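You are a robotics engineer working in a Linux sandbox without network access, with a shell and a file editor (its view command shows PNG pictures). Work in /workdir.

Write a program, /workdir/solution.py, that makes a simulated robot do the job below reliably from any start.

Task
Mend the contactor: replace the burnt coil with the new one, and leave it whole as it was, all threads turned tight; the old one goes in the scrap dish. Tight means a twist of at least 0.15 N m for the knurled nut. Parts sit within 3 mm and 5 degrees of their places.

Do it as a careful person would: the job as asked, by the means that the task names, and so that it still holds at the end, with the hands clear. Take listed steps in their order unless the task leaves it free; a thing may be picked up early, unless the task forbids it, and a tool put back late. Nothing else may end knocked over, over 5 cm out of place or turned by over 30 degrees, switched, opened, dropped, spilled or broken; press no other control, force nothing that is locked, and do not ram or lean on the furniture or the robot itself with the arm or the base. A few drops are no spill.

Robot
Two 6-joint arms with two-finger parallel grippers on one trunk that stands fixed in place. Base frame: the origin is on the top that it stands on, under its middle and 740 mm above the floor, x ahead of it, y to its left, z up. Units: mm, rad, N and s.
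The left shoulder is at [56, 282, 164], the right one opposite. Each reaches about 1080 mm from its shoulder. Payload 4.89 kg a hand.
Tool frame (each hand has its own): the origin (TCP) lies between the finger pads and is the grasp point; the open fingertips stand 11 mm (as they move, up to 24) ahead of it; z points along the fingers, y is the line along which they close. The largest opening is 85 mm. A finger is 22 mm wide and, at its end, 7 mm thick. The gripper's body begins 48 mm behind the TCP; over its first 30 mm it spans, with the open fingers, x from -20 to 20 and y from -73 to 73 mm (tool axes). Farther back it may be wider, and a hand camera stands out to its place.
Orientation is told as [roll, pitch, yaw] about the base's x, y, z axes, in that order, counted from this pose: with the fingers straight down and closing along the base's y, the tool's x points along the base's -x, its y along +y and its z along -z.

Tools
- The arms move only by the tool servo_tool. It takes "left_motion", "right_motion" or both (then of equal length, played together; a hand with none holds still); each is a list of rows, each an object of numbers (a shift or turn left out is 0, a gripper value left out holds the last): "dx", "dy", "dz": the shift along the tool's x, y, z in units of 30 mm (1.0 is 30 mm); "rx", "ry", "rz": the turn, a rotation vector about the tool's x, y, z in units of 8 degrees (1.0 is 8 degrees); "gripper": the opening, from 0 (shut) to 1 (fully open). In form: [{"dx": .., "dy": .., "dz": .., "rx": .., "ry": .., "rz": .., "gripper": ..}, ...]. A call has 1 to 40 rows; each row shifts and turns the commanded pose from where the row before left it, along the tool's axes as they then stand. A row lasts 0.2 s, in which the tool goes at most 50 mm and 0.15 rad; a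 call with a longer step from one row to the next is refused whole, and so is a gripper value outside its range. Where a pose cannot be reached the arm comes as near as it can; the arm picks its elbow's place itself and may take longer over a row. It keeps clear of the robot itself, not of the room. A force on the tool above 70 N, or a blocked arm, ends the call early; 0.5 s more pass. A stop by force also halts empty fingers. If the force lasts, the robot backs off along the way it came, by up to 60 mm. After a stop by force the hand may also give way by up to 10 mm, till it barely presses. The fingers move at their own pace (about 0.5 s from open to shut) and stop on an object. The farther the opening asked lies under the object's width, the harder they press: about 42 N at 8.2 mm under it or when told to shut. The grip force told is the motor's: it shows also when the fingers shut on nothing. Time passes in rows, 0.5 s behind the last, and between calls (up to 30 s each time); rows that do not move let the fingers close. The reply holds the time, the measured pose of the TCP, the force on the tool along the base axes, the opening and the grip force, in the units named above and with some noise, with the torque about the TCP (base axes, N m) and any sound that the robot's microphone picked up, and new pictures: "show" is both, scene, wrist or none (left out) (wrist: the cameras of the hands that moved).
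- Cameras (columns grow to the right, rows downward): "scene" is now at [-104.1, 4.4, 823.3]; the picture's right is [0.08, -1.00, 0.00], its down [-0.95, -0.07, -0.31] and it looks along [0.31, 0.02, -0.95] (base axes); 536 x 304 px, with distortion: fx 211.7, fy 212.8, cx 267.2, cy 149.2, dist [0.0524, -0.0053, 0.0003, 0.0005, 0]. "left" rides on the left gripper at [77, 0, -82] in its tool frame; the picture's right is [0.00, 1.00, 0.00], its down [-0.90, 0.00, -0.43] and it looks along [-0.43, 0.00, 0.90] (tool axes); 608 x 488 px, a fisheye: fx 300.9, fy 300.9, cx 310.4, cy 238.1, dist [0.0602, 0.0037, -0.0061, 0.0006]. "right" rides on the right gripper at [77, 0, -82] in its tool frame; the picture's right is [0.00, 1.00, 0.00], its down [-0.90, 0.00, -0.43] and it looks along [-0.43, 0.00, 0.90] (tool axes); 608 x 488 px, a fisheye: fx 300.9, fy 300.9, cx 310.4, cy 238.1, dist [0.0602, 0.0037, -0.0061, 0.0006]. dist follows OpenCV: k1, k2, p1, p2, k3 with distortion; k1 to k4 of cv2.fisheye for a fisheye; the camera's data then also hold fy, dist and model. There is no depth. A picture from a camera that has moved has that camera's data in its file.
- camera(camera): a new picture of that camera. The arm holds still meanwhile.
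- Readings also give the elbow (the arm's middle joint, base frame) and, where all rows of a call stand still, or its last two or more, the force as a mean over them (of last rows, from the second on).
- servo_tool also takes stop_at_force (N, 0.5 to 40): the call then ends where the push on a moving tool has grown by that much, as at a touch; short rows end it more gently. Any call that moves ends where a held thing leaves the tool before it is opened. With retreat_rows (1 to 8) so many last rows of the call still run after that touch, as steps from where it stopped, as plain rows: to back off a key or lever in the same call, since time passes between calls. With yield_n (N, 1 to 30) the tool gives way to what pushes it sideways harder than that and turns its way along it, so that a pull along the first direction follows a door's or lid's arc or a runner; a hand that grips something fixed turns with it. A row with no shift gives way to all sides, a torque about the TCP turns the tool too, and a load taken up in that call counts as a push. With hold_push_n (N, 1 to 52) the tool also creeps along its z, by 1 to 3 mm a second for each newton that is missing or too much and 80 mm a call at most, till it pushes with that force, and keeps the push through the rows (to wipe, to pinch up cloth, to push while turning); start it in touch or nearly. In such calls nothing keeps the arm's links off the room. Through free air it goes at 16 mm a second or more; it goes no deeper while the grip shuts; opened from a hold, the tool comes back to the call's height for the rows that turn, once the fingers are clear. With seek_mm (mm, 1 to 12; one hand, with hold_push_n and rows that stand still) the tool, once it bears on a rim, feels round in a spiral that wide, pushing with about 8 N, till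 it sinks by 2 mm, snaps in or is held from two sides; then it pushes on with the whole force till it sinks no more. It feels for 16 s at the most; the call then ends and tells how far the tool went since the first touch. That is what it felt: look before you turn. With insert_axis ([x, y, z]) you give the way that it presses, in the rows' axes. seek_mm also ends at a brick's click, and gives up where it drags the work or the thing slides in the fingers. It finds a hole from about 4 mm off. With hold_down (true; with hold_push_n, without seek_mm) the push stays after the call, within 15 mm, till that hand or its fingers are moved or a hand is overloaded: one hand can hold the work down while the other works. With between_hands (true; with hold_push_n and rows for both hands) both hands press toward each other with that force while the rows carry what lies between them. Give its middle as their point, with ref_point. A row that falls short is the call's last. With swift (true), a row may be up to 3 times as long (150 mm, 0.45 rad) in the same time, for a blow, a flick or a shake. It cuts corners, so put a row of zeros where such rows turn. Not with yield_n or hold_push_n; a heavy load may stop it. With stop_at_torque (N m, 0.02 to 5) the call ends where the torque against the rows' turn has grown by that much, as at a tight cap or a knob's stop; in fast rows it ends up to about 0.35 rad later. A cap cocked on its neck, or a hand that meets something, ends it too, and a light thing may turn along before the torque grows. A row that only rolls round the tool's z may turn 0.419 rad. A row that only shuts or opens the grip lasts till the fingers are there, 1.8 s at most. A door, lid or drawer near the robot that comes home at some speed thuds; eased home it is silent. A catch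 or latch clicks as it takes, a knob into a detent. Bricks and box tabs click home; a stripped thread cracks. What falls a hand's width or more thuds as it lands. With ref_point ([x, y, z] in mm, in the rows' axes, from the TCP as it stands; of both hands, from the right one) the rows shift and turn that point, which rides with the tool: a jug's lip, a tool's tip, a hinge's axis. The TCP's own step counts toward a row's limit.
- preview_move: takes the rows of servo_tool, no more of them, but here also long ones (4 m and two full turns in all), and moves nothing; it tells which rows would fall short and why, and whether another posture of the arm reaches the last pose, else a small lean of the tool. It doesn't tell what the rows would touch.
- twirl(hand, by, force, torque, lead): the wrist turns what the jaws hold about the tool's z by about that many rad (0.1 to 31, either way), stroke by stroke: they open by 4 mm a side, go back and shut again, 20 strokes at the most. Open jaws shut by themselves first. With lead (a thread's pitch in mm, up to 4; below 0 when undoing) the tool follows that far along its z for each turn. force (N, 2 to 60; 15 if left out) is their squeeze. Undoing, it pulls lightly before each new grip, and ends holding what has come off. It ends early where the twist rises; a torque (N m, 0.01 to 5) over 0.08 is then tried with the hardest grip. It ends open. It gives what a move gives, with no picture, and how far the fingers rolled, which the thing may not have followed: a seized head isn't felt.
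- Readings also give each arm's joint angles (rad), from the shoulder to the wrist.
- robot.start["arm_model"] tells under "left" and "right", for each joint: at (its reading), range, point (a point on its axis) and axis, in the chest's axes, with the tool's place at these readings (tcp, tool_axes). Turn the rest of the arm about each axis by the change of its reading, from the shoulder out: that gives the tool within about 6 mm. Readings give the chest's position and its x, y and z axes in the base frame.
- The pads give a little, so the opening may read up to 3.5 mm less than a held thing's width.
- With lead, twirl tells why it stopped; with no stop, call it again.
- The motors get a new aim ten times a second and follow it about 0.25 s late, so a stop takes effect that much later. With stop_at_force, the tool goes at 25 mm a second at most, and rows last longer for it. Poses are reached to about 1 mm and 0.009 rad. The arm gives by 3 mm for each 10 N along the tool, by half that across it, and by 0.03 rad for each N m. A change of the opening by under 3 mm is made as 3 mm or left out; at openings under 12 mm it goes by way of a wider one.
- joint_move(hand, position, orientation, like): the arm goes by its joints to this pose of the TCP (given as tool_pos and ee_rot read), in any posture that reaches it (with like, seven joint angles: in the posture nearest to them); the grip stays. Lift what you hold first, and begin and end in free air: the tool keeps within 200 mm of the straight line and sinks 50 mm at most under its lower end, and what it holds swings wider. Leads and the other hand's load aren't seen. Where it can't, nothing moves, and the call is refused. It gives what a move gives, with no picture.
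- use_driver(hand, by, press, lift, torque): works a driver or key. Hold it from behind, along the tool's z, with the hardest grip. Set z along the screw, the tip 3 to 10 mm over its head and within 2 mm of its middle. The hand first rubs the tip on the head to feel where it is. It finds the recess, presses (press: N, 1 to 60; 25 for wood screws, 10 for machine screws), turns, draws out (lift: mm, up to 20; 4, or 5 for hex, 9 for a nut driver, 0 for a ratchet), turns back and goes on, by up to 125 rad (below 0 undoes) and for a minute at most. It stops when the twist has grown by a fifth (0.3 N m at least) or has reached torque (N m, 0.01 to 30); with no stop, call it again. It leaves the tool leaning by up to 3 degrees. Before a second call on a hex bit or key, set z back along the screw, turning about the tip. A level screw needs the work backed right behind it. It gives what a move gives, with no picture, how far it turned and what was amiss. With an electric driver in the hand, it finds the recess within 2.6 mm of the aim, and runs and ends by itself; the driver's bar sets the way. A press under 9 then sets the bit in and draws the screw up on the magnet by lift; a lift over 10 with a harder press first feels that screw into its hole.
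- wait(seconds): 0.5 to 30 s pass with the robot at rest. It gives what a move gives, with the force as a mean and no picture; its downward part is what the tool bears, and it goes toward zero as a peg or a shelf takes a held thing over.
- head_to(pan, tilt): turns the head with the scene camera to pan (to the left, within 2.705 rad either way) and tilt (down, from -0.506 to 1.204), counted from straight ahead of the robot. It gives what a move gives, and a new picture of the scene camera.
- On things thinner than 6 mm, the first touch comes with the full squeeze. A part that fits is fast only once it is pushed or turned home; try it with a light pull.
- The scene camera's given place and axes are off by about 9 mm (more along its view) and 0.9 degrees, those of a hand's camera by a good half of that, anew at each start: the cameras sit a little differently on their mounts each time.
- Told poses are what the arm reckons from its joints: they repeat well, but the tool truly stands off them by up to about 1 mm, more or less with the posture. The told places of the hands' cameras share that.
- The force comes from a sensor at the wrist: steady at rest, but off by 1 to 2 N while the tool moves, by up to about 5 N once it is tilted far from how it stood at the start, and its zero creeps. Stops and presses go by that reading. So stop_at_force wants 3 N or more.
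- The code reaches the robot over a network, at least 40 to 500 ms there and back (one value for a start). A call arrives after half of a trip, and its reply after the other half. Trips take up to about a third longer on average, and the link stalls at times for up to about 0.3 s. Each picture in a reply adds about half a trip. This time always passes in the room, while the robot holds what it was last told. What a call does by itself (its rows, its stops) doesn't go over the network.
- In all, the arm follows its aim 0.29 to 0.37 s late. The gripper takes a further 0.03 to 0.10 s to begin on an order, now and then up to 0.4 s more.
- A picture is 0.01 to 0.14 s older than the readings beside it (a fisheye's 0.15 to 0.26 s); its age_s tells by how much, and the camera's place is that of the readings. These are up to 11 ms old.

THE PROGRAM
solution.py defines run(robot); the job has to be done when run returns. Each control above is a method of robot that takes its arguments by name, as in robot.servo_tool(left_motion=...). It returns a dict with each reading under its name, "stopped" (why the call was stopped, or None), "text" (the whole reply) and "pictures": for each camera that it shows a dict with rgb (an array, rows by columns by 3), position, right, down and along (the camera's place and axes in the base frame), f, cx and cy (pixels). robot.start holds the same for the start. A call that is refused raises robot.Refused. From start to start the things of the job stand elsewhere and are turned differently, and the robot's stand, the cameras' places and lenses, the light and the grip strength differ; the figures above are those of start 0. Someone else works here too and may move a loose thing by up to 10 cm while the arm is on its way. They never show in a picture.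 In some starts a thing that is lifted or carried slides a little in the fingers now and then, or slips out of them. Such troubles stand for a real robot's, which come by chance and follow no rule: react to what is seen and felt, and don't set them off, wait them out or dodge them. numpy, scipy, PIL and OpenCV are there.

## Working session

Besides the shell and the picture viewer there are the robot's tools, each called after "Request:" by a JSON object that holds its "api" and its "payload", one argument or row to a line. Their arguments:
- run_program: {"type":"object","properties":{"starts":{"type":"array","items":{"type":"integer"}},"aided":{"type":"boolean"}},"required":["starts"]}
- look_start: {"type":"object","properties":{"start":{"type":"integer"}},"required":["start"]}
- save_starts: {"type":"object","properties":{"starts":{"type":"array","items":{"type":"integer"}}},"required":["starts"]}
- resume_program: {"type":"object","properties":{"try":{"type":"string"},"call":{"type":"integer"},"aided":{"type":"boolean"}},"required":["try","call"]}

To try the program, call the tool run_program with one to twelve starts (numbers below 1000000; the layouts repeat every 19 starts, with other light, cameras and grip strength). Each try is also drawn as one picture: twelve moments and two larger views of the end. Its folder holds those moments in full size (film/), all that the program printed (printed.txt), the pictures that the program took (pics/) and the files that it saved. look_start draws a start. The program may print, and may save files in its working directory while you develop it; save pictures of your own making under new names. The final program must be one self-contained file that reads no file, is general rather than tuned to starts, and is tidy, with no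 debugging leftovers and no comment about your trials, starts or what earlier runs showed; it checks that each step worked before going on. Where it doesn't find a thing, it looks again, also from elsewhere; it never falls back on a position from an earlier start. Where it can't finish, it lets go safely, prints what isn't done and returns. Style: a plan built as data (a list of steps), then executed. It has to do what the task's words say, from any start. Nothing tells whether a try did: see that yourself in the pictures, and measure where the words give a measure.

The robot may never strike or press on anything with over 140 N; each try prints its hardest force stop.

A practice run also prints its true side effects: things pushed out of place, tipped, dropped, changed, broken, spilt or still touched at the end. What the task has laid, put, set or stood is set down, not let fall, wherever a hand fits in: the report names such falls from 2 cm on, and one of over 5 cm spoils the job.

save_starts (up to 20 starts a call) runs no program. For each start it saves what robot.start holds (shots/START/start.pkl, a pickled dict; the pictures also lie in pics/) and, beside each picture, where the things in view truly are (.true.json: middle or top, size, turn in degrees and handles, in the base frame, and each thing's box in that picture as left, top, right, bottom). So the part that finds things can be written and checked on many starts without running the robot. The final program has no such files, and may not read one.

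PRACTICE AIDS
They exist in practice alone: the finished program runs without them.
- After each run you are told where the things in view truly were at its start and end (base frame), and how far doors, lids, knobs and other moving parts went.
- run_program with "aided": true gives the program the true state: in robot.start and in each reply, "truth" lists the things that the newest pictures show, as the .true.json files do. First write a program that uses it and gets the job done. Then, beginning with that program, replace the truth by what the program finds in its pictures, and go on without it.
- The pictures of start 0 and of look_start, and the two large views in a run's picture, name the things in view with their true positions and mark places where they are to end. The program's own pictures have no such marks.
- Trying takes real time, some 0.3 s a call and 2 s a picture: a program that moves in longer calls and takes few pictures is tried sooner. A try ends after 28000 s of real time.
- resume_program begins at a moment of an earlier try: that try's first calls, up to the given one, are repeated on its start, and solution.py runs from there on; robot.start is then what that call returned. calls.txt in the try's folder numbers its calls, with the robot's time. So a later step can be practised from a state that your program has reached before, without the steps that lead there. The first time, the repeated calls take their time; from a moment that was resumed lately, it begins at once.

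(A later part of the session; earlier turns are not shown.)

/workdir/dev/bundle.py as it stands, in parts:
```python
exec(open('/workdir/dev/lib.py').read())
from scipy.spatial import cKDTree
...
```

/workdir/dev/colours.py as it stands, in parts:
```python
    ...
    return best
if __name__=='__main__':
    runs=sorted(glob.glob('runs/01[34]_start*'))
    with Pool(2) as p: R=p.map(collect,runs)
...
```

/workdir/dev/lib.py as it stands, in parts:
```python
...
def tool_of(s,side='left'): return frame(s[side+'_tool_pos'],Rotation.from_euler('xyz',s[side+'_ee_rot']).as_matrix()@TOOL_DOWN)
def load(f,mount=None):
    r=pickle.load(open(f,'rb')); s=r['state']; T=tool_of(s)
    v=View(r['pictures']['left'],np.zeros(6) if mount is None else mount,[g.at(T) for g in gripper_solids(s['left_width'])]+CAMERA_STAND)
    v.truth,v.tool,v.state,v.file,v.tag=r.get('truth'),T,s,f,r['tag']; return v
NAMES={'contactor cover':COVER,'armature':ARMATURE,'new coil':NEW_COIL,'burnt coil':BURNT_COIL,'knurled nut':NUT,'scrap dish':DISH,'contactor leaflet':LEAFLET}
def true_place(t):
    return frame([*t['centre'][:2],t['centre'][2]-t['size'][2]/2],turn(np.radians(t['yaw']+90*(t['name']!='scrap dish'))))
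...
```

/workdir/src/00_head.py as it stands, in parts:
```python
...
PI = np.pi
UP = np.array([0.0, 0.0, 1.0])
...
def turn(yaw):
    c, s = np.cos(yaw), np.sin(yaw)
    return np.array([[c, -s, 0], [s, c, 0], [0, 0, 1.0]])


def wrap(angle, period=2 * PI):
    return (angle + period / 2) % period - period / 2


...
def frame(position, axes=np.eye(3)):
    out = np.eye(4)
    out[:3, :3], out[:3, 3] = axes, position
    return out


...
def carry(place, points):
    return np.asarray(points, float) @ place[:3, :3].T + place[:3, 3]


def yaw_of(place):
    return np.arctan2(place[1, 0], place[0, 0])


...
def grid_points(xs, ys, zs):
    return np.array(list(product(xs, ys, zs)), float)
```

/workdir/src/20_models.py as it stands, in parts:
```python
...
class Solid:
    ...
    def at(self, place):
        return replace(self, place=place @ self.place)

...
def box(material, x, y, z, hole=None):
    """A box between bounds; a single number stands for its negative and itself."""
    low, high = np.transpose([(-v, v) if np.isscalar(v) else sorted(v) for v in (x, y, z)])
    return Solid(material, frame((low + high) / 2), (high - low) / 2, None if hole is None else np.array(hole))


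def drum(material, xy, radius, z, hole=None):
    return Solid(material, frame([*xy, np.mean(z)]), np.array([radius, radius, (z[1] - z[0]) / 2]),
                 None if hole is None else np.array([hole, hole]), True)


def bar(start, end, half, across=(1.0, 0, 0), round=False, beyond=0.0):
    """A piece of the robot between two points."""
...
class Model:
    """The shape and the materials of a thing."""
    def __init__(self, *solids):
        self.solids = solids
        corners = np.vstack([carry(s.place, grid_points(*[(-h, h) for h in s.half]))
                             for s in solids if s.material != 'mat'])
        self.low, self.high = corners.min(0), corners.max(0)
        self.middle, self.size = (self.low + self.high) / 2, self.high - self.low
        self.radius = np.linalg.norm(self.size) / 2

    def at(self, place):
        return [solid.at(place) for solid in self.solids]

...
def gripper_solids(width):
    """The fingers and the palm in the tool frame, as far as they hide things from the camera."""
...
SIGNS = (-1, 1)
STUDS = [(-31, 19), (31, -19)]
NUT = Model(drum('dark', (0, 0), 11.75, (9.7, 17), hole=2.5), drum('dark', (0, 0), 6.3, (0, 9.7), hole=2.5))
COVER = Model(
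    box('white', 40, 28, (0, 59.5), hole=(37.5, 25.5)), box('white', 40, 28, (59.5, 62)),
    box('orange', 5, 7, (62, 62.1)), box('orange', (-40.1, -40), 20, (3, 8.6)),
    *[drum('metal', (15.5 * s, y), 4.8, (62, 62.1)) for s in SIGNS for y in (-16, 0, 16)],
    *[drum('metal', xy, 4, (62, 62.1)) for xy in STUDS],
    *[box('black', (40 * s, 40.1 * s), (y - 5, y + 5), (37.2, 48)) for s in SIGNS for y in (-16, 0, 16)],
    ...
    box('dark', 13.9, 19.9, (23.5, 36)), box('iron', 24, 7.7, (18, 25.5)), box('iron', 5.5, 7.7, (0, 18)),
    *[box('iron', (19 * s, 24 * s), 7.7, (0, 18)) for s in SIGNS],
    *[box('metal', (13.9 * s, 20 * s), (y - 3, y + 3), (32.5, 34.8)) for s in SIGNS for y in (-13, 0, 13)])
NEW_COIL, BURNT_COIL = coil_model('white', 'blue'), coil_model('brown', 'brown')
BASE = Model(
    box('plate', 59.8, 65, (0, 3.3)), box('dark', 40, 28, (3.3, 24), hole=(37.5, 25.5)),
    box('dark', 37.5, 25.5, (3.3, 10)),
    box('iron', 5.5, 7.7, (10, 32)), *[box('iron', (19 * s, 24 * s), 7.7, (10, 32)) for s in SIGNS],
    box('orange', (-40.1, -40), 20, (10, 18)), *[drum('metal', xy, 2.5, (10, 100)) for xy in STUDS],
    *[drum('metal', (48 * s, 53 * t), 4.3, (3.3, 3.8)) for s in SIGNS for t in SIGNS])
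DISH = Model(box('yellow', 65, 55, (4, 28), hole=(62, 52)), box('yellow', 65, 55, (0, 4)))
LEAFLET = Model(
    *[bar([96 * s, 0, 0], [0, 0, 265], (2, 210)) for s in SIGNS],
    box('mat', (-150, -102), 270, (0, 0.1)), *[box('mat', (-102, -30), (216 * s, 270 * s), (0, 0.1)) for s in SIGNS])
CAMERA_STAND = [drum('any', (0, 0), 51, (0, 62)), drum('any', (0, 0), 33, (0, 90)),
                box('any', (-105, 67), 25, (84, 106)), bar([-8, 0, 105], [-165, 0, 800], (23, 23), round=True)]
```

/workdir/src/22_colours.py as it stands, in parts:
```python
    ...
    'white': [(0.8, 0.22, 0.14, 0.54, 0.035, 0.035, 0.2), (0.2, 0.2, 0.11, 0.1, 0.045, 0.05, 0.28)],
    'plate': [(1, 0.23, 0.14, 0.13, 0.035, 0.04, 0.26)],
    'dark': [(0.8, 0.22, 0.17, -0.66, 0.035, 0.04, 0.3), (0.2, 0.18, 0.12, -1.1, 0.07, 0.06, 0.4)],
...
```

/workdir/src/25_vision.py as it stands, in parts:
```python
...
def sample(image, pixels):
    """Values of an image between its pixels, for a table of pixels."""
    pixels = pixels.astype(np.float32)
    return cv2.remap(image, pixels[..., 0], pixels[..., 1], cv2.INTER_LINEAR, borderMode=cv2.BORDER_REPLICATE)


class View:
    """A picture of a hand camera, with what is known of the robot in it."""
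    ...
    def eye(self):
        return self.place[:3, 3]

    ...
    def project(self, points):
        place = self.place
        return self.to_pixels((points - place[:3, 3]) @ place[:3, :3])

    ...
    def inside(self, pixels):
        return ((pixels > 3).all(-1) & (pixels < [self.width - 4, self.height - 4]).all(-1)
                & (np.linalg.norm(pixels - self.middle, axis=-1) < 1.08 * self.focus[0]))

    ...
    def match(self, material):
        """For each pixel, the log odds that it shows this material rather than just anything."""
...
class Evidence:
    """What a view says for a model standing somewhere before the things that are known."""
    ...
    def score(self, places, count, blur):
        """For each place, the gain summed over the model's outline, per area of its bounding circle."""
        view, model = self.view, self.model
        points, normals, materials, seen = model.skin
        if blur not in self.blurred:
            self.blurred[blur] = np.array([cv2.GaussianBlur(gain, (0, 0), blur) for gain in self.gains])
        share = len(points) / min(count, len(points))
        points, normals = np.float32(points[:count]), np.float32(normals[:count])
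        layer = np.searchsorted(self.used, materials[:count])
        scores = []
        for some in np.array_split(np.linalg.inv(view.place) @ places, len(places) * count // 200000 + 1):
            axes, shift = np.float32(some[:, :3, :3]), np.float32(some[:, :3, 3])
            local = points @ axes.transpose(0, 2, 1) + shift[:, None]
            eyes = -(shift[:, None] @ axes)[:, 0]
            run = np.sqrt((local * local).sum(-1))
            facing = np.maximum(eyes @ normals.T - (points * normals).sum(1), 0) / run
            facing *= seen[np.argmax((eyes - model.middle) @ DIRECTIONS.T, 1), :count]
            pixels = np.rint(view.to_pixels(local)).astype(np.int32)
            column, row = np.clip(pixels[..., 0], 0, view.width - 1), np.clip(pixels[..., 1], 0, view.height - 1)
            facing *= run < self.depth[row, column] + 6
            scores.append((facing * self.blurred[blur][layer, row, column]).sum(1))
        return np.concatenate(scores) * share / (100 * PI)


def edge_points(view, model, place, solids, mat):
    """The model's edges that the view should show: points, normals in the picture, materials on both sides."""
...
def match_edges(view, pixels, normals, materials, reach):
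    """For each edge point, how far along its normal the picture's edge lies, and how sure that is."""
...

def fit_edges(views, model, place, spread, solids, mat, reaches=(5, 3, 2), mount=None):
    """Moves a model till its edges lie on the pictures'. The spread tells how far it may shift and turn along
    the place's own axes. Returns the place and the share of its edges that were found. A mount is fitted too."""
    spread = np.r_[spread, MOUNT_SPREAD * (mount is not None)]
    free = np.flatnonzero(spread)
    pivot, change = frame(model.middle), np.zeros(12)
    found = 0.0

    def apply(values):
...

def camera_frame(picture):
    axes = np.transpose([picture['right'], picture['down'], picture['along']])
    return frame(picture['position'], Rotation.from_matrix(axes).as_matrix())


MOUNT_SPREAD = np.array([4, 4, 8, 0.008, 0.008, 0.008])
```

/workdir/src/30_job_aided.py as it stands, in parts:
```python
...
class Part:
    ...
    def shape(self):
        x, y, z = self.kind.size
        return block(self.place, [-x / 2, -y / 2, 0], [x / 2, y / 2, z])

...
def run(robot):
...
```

View /workdir/tmp/a.png

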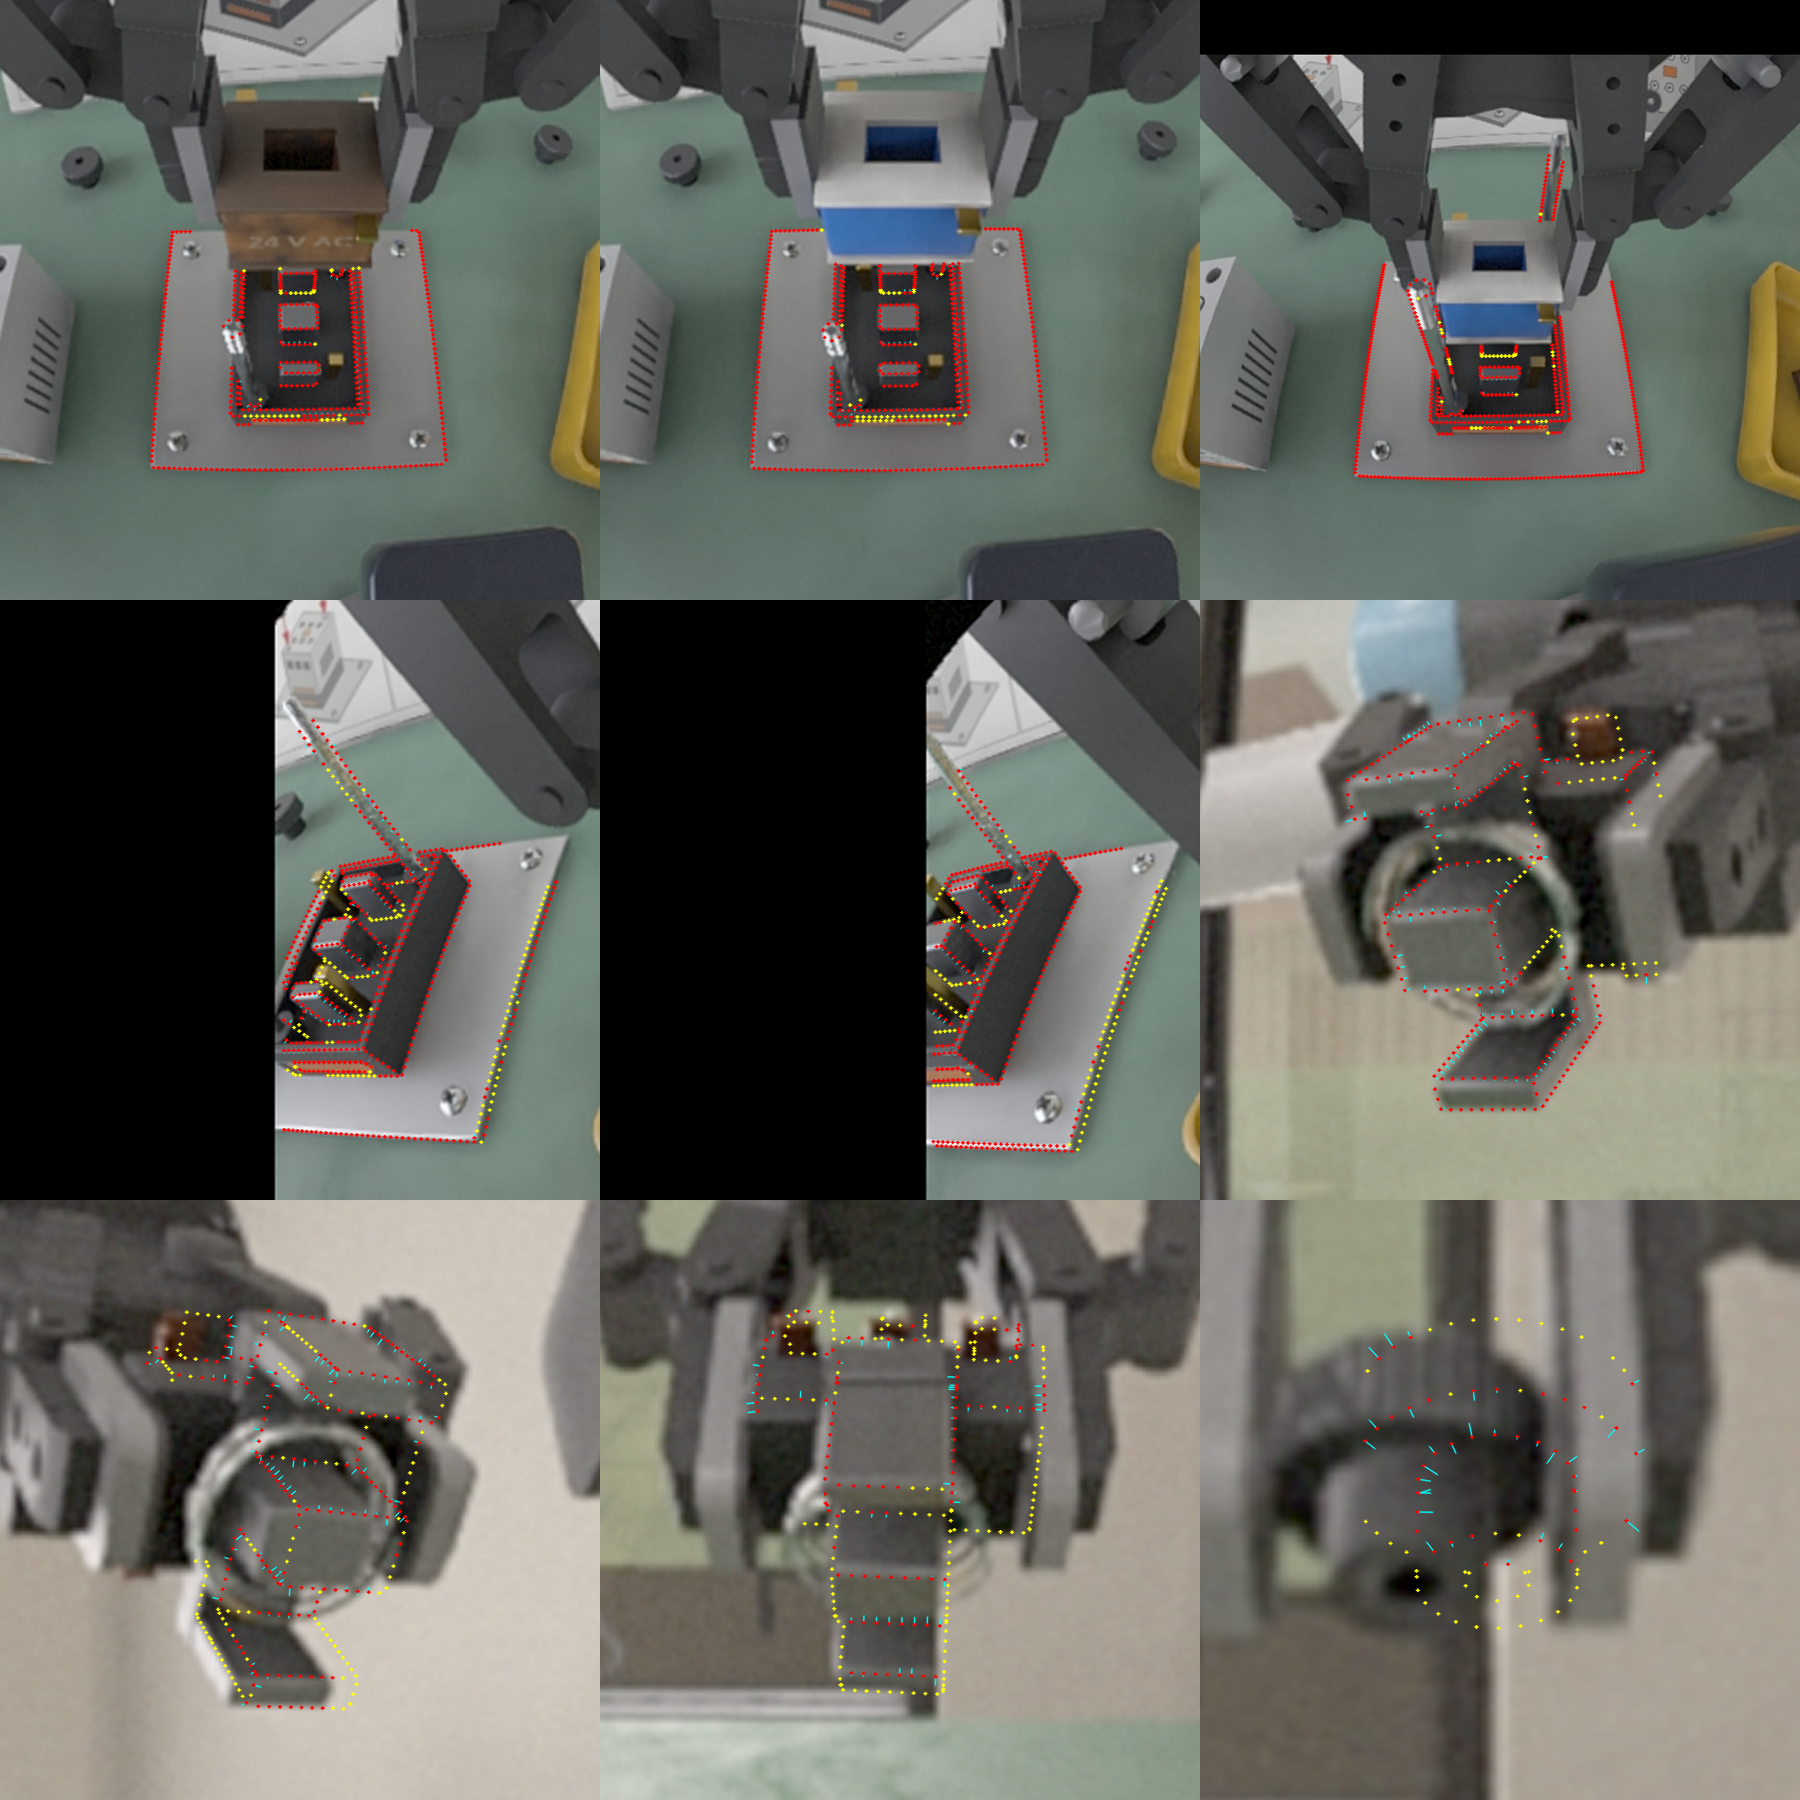

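```bash
cd /workdir; python - <<'E'
s=open('src/20_models.py').read()
a=s.index("BASE = Model("); b=s.index("DISH = Model(")
s=s[:a]+'''BASE = Model(
    box('plate', 59.7, 64.9, (0, 3.5)), box('dark', 40, 28, (3.5, 23.8), hole=(37.3, 25.3)),
    box('dark', 37.3, 25.3, (3.5, 12)), box('orange', (-40.1, -40), 20, (7.2, 14.7)),
    *[box('iron', x, 7.7, (12, 32)) for x in (5.5, (20, 24.2), (-20, -24.2))],
    *[box('brass', (18.5 * s, 23 * s), (11.5 * s, 16.5 * s), (12, 40)) for s in SIGNS],
    *[drum('metal', xy, 2.5, (12, 100)) for xy in STUDS],
    *[drum('metal', (48 * s, 53 * t), 4.3, (3.5, 3.9)) for s in SIGNS for t in SIGNS])
WHOLE = Model(*BASE.solids[:2], *BASE.solids[-4:], *COVER.at(frame([0, 0, 24])),
              *[solid for xy in STUDS for solid in NUT.at(frame([*xy, 86]))])
'''+s[b:]
s=s.replace("box('iron', (19 * s, 24 * s), 7.7, (0, 18))","box('iron', (20 * s, 24 * s), 7.7, (0, 18))")
s=s.replace("""    *[bar([96 * s, 0, 0], [0, 0, 265], (2, 210)) for s in SIGNS],""","""    *[replace(bar([96 * s, 0, 0], [0, 0, 265], (2, 210)), material='paper') for s in SIGNS],""")
open('src/20_models.py','w').write(s)
s=open('src/22_colours.py').read()
s=s.replace("    'plate':","    'paper': [(1, 0.22, 0.14, 0.3, 0.05, 0.05, 0.5)],\n    'plate':")
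open('src/22_colours.py','w').write(s)
s=open('src/25_vision.py').read()
a=s.index("def fit_edges("); b=s.index("def camera_frame(")
s=s[:a]+'''def nudged(places, model, changes, axes):
    """Places shifted along these axes and turned round them about the model's middle."""
    turned = Rotation.from_rotvec(changes[..., 3:6] @ axes.T).as_matrix() @ places[..., :3, :3]
    out = np.zeros(turned.shape[:-2] + (4, 4))
    out[..., :3, :3], out[..., 3, 3] = turned, 1
    out[..., :3, 3] = places[..., :3, 3] + (places[..., :3, :3] - turned) @ model.middle + changes[..., :3] @ axes.T
    return out


def fit_edges(views, model, place, spread, solids, mat, reaches=(4, 3, 2), mount=None, axes=np.eye(3)):
    """Moves a model till its edges lie on the pictures'. The spread tells how far it may shift and turn.
    Returns the place and the share of its edges that were found. If a mount is given, it is fitted too."""
    spread = np.r_[spread, MOUNT_SPREAD * (mount is not None)]
    free, change, found = np.flatnonzero(spread), np.zeros(12), 0.0
    if mount is not None:
        change[6:] = mount

    def apply(values):
        change[free] = values * spread[free]
        if mount is not None:
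            mount[:] = change[6:]
        return nudged(place, model, change, axes)
    values = change[free] / spread[free]
    for reach in reaches:
        now, pairs = apply(values), []
        for view in views:
            points, normals, materials = edge_points(view, model, now, solids, mat)
            if len(points) > 5:
                pixels = view.project(carry(now, points))
                offsets, sure = match_edges(view, pixels, normals, materials, reach)
                pairs.append((view, points, normals, pixels + offsets[:, None] * normals, sure,
                              np.where(materials[0] == materials[1], 0.3, 1)))
        if not pairs:
            return place, 0.0
        sure, worth = (np.concatenate([pair[i] for pair in pairs]) for i in (4, 5))

        def misses(values):
            now = apply(values)
            return np.concatenate([((view.project(carry(now, points)) - goals) * normals).sum(1)
                                   for view, points, normals, goals, *_ in pairs])
        miss = misses(values)
        slopes = np.transpose([misses(values + 0.01 * unit) - miss for unit in np.eye(len(free))]) * 100
        step = np.zeros(len(free))
        for scale in np.geomspace(reach, reach / 3, 6):
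            weighed = slopes.T * sure * worth / (1 + ((miss + slopes @ step) / scale) ** 2) ** 2
            step = -np.linalg.solve(weighed @ slopes + np.eye(len(free)), weighed @ miss + values)
        values = values + step
        found = (sure * worth * np.exp(-((miss + slopes @ step) / 1.2) ** 2)).sum() / (worth.sum() + 10)
    return apply(values), found


def apart(places, model, limit, count):
    """The indices of the first places that each put the model somewhere else."""
    marks = places[:, None, :3, 3] + (model.middle + model.radius * 0.6 * np.eye(3)[2 * model.round:]) \\
        @ places[:, :3, :3].transpose(0, 2, 1)
    left, chosen = np.arange(len(places)), []
    while len(left) and len(chosen) < count:
        chosen.append(left[0])
        left = left[np.linalg.norm(marks[left] - marks[left[0]], axis=-1).max(1) > limit]
    return chosen


def climb(evidence, places, spread, settle=None, axes=np.eye(3), count=30):
    """From the most promising of these places, climbs to those that the evidence speaks for most."""
    model, chance = evidence[0].model, np.random.default_rng(0)
    settle = settle or (lambda places: places)
    places, step = settle(places), max(spread[:3])

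    def scores(places, points, blur):
        return np.mean([one.score(places, points, blur) for one in evidence], 0)
    order = np.argsort(-scores(places, 200, step))[:3000]
    places = places[order[apart(places[order], model, 1.5 * step, count)]]
    for shrink in 0.72 ** np.arange(9):
        changes = chance.normal(size=(len(places), 32, 6)) * spread * shrink
        changes[:, 0] = 0
        tries = settle(nudged(np.repeat(places, 32, 0), model, changes.reshape(-1, 6), axes))
        score = scores(tries, 900, step * shrink / 2).reshape(-1, 32)
        order = np.argsort(-score.max(1))
        places = tries[order * 32 + score.argmax(1)[order]]
        places = places[apart(places, model, 2.5, max(int(count * shrink ** 0.6), 4))]
    return places


@dataclass
class Sighting:
    place: np.ndarray
    colours: float
    edges: float

    @property
    def score(self):
        return self.colours + 2 * self.edges


def sight(views, evidence, places, spread, solids, mat, axes=np.eye(3)):
    """Fits the edges from each of these places; the best sighting first."""
    sightings = []
    for place in places:
        place, edges = fit_edges(views, evidence[0].model, place, spread, solids, mat, axes=axes)
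        colours = np.mean([one.score(place[None], 9000, 0)[0] for one in evidence])
        sightings.append(Sighting(place, colours, edges))
    return sorted(sightings, key=lambda sighting: -sighting.score)


def lying_places(model, middles, ups, turns):
    """Places with the model's middle at each of these points, each of these of its directions up, at all turns."""
    axes = np.array([turn(angle) @ Rotation.align_vectors([UP], [up])[0].as_matrix()
                     for up in ups for angle in (turns if np.hypot(*up[:2]) or not model.round else turns[:1])])
    places = np.tile(np.eye(4), (len(middles), len(axes), 1, 1))
    places[..., :3, :3], places[..., :3, 3] = axes, np.asarray(middles)[:, None] - axes @ model.middle
    return places.reshape(-1, 4, 4)


def square_of_points(middle, reach, step, height):
    steps = np.arange(-(reach // step), reach // step + 1) * step
    return grid_points(middle[0] + steps, middle[1] + steps, np.atleast_1d(height))


class Mat:
    """Where the green mat has been seen."""
    CELL, CORNER = 5.0, np.array([-300.0, -700.0])

    def __init__(self):
        self.free = np.zeros((240, 300), bool)
        self.border = None

    def add(self, view):
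        cells = np.dstack([*np.indices(self.free.shape) * self.CELL, np.zeros(self.free.shape)]) + [*self.CORNER, 0]
        pixels = view.project(cells)
        self.free |= ndimage.binary_opening(view.inside(pixels) & (sample(view.match('mat'), pixels) > 0),
                                            np.ones((3, 3)))
        patches = ndimage.label(self.free)[0]
        large = self.free & (np.bincount(patches.ravel()) > 400)[patches]
        if large.any():
            self.border = ConvexHull(cells[large][:, :2]).equations

    def covers(self, points):
        cells = np.rint((points[..., :2] - self.CORNER) / self.CELL).astype(int)
        return self.free[tuple(np.moveaxis(np.clip(cells, 0, np.subtract(self.free.shape, 1)), -1, 0))]


'''+s[b:]
s=s.replace("""        if blur not in self.blurred:
            self.blurred[blur] = np.array([cv2.GaussianBlur(gain, (0, 0), blur) for gain in self.gains])
""","""        blur *= view.focus[0] / np.median(np.linalg.norm(places[:, :3, 3] - view.eye, axis=1))
        blur = 2 * int(2 ** np.round(np.log2(max(blur, 0.5)))) + 1
        if blur not in self.blurred:
            self.blurred[blur] = np.array([cv2.blur(gain, (blur, blur)) for gain in self.gains])
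""")
open('src/25_vision.py','w').write(s)
s=open('src/20_models.py').read()
s=s.replace("        self.radius = np.linalg.norm(self.size) / 2\n","        self.radius = np.linalg.norm(self.size) / 2\n        self.round = all(solid.round for solid in solids)\n")
open('src/20_models.py','w').write(s)
s=open('dev/lib.py').read()
s='\n'.join(l for l in s.split('\n') if not l.startswith('WHOLE='))
s=s.replace("    v=View(r['pictures']['left'],np.zeros(6) if mount is None else mount,[g.at(T) for g in gripper_solids(s['left_width'])]+CAMERA_STAND)","    v=View(r['pictures']['left'],np.zeros(6) if mount is None else mount,[g.at(T) for g in gripper_solids(s['left_width'])]+CAMERA_STAND+arms(s))")
s=s.replace("def load(","""def arms(s):
    out=[]
    for side,k in(('left',-1),('right',1)):
        hub=np.array([60,-420.*k,164]); e=np.array(s[side+'_elbow']); h=k*s[side+'_joint angles'][0]; h=np.arctan2(*(np.array(s[side+'_tool_pos'])-hub)[1::-1])-k*np.arcsin(133/np.hypot(*(np.array(s[side+'_tool_pos'])-hub)[:2])); ac=k*np.array([-np.sin(h),np.cos(h),0])
        out+=[drum('any',hub[:2],78,(0,230)),bar(hub,hub+150*ac,(64,64),(0,0,1),True,60),bar(hub+138*ac,e+138*ac,(58,58),ac,True,60)]
    return out
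def load(""")
open('dev/lib.py','w').write(s)
E
rm -f runs/*/cal.pk
cat > dev/t3.py <<'E'
exec(open('/workdir/dev/lib.py').read())
from multiprocessing import Pool
np.set_printoptions(suppress=True,linewidth=200)
def one(run):
    vs=[load(f) for f in sorted(glob.glob(run+'/v*_survey*.pkl'))]; mat=Mat(); t0=time.time()
    for v in vs: mat.add(v)
    tr={t['name']:t for v in vs for t in v.truth}; solids=[]; line=run[5:]
    for name,model,mid,reach,step,turns in [('contactor leaflet',LEAFLET,(500,50),250,25,np.arange(-3,4)*.12),('contactor cover',WHOLE,(280,0),300,16,np.arange(16)*PI/8),('scrap dish',DISH,(280,0),350,18,np.arange(8)*PI/8),('new coil',NEW_COIL,(200,0),330,8,np.arange(6)*PI/6)]:
        border=None if model is LEAFLET else mat.border
        ev=[Evidence(v,model,solids,border) for v in vs]
        pl=climb(ev,lying_places(model,square_of_points(mid,reach,step,model.middle[2]),[UP],turns),np.array([step/2,step/2,0,0,0,(turns[1]-turns[0])/2]))
        S=sight(vs,ev,pl[:4],[3,3,0,0,0,.05],solids,border); P=S[0].place; T=true_place(tr[name])
        far=[s for s in S if np.linalg.norm(s.place[:2,3]-P[:2,3])>model.radius]
        line+=f" | {(P-T)[:2,3].round(0)} {np.degrees(wrap(yaw_of(P)-yaw_of(T),2*PI if model is WHOLE else PI)):.0f} c{S[0].colours:.2f} e{S[0].edges:.2f}"+(f" ({far[0].colours:.2f})" if far else '')
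        solids+=[replace(s,material='any') for s in model.at(P) if s.material!='mat'] if model is LEAFLET else model.at(P)
    return line+f' {time.time()-t0:.1f}s'
if __name__=='__main__':
    with Pool(2) as p:
        for l in p.imap(one,sorted(glob.glob('runs/01[34]_start*'))): print(l)
E
export OMP_NUM_THREADS=1 OPENBLAS_NUM_THREADS=1; python dev/t3.py
```

```text
013_start0 | [4. 1.] 1 c0.73 e0.47 | [2. 1.] 0 c1.18 e0.51 | [3. 2.] 1 c1.59 e0.15 | [2. 2.] 0 c0.79 e0.31 7.9s
013_start1 | [8. 0.] 0 c0.58 e0.78 | [ 3. -0.] -0 c1.20 e0.66 | [ 4. -2.] -1 c1.53 e0.21 | [3. 0.] -1 c0.85 e0.26 7.9s
013_start2 | [ 4. -1.] 0 c0.62 e0.27 | [4. 1.] -0 c1.10 e0.39 | [11.  6.] 0 c0.87 e0.14 | [10.  3.] 0 c0.51 e0.25 7.3s
013_start3 | [-11.   8.] -0 c0.49 e0.64 | [-8.  4.] -179 c1.15 e0.33 | [-10.   7.] 0 c1.53 e0.13 | [-6.  3.] 2 c0.63 e0.27 7.2s
013_start4 | [0. 6.] 0 c0.40 e0.44 | [-1. -1.] -180 c1.21 e0.63 | [-3.  0.] -0 c1.35 e0.29 | [-1. -1.] 1 c0.82 e0.31 7.4s
013_start5 | [ 6. -5.] -0 c0.44 e0.71 | [ 1. -5.] -180 c1.26 e0.54 | [ 2. -6.] 0 c1.57 e0.26 | [ 1. -5.] 0 c0.92 e0.39 7.0s
014_start0 | [3. 2.] 1 c0.71 e0.50 | [2. 1.] -180 c1.19 e0.50 | [4. 2.] 1 c1.59 e0.15 | [2. 1.] 1 c0.82 e0.30 6.6s
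014_start10 | [4. 3.] -0 c0.54 e0.61 | [-1.  3.] 180 c1.31 e0.57 | [-1.  3.] -0 c1.64 e0.25 | [-2.  4.] 0 c0.91 e0.31 6.6s
014_start11 | [10.  0.] -0 c0.50 e0.52 | [ 6. -0.] -180 c1.19 e0.61 | [6. 0.] 1 c1.56 e0.23 | [ 7. -1.] -0 c0.86 e0.28 (0.00) 7.3s
014_start13 | [ 3. -4.] -0 c0.49 e0.67 | [ 1. -4.] 180 c1.18 e0.49 | [ 1. -3.] 0 c1.52 e0.15 | [ 2. -4.] -0 c0.85 e0.39 7.2s
014_start14 | [-3. -6.] -1 c0.42 e0.79 | [-4. -4.] -1 c1.18 e0.58 | [-5. -5.] -1 c1.46 e0.24 | [-4. -2.] -1 c0.85 e0.36 6.8s
014_start15 | [-4.  1.] -0 c0.72 e0.46 | [-5. -2.] 0 c1.30 e0.60 | [-4. -1.] 0 c1.38 e0.24 | [-3. -3.] 0 c0.83 e0.33 (0.00) 7.3s
014_start18 | [ 8. 11.] -0 c0.57 e0.66 | [1. 9.] 0 c1.23 e0.46 | [0. 8.] 0 c1.21 e0.21 | [-0.  9.] -1 c0.73 e0.21 (0.01) 7.3s
014_start2 | [ 4. -2.] -0 c0.62 e0.40 | [4. 1.] -0 c1.11 e0.43 | [8. 8.] 1 c0.75 e0.13 | [ 8. -4.] -1 c0.53 e0.20 (0.03) 7.5s
014_start6 | [-13.   6.] 0 c0.50 e0.45 | [-11.  -3.] -0 c1.08 e0.36 | [-15.   3.] -1 c1.29 e0.12 | [-10.  -1.] -2 c0.63 e0.16 6.8s
014_start7 | [-3. -3.] -0 c0.62 e0.58 | [-6. -3.] 180 c1.24 e0.57 | [-6. -3.] 0 c1.60 e0.19 | [-7. -3.] -0 c0.82 e0.26 6.9s
014_start8 | [ 4. -1.] -1 c0.47 e0.69 | [-3. -0.] -0 c1.21 e0.58 | [-3. -3.] -0 c1.70 e0.28 | [-5. -1.] -1 c0.93 e0.41 6.8s
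014_start9 | [ 5. -8.] -1 c0.62 e0.49 | [8. 0.] 180 c1.16 e0.41 | [6. 6.] 0 c1.42 e0.14 | [12. -4.] 1 c0.47 e0.12 7.4s
```

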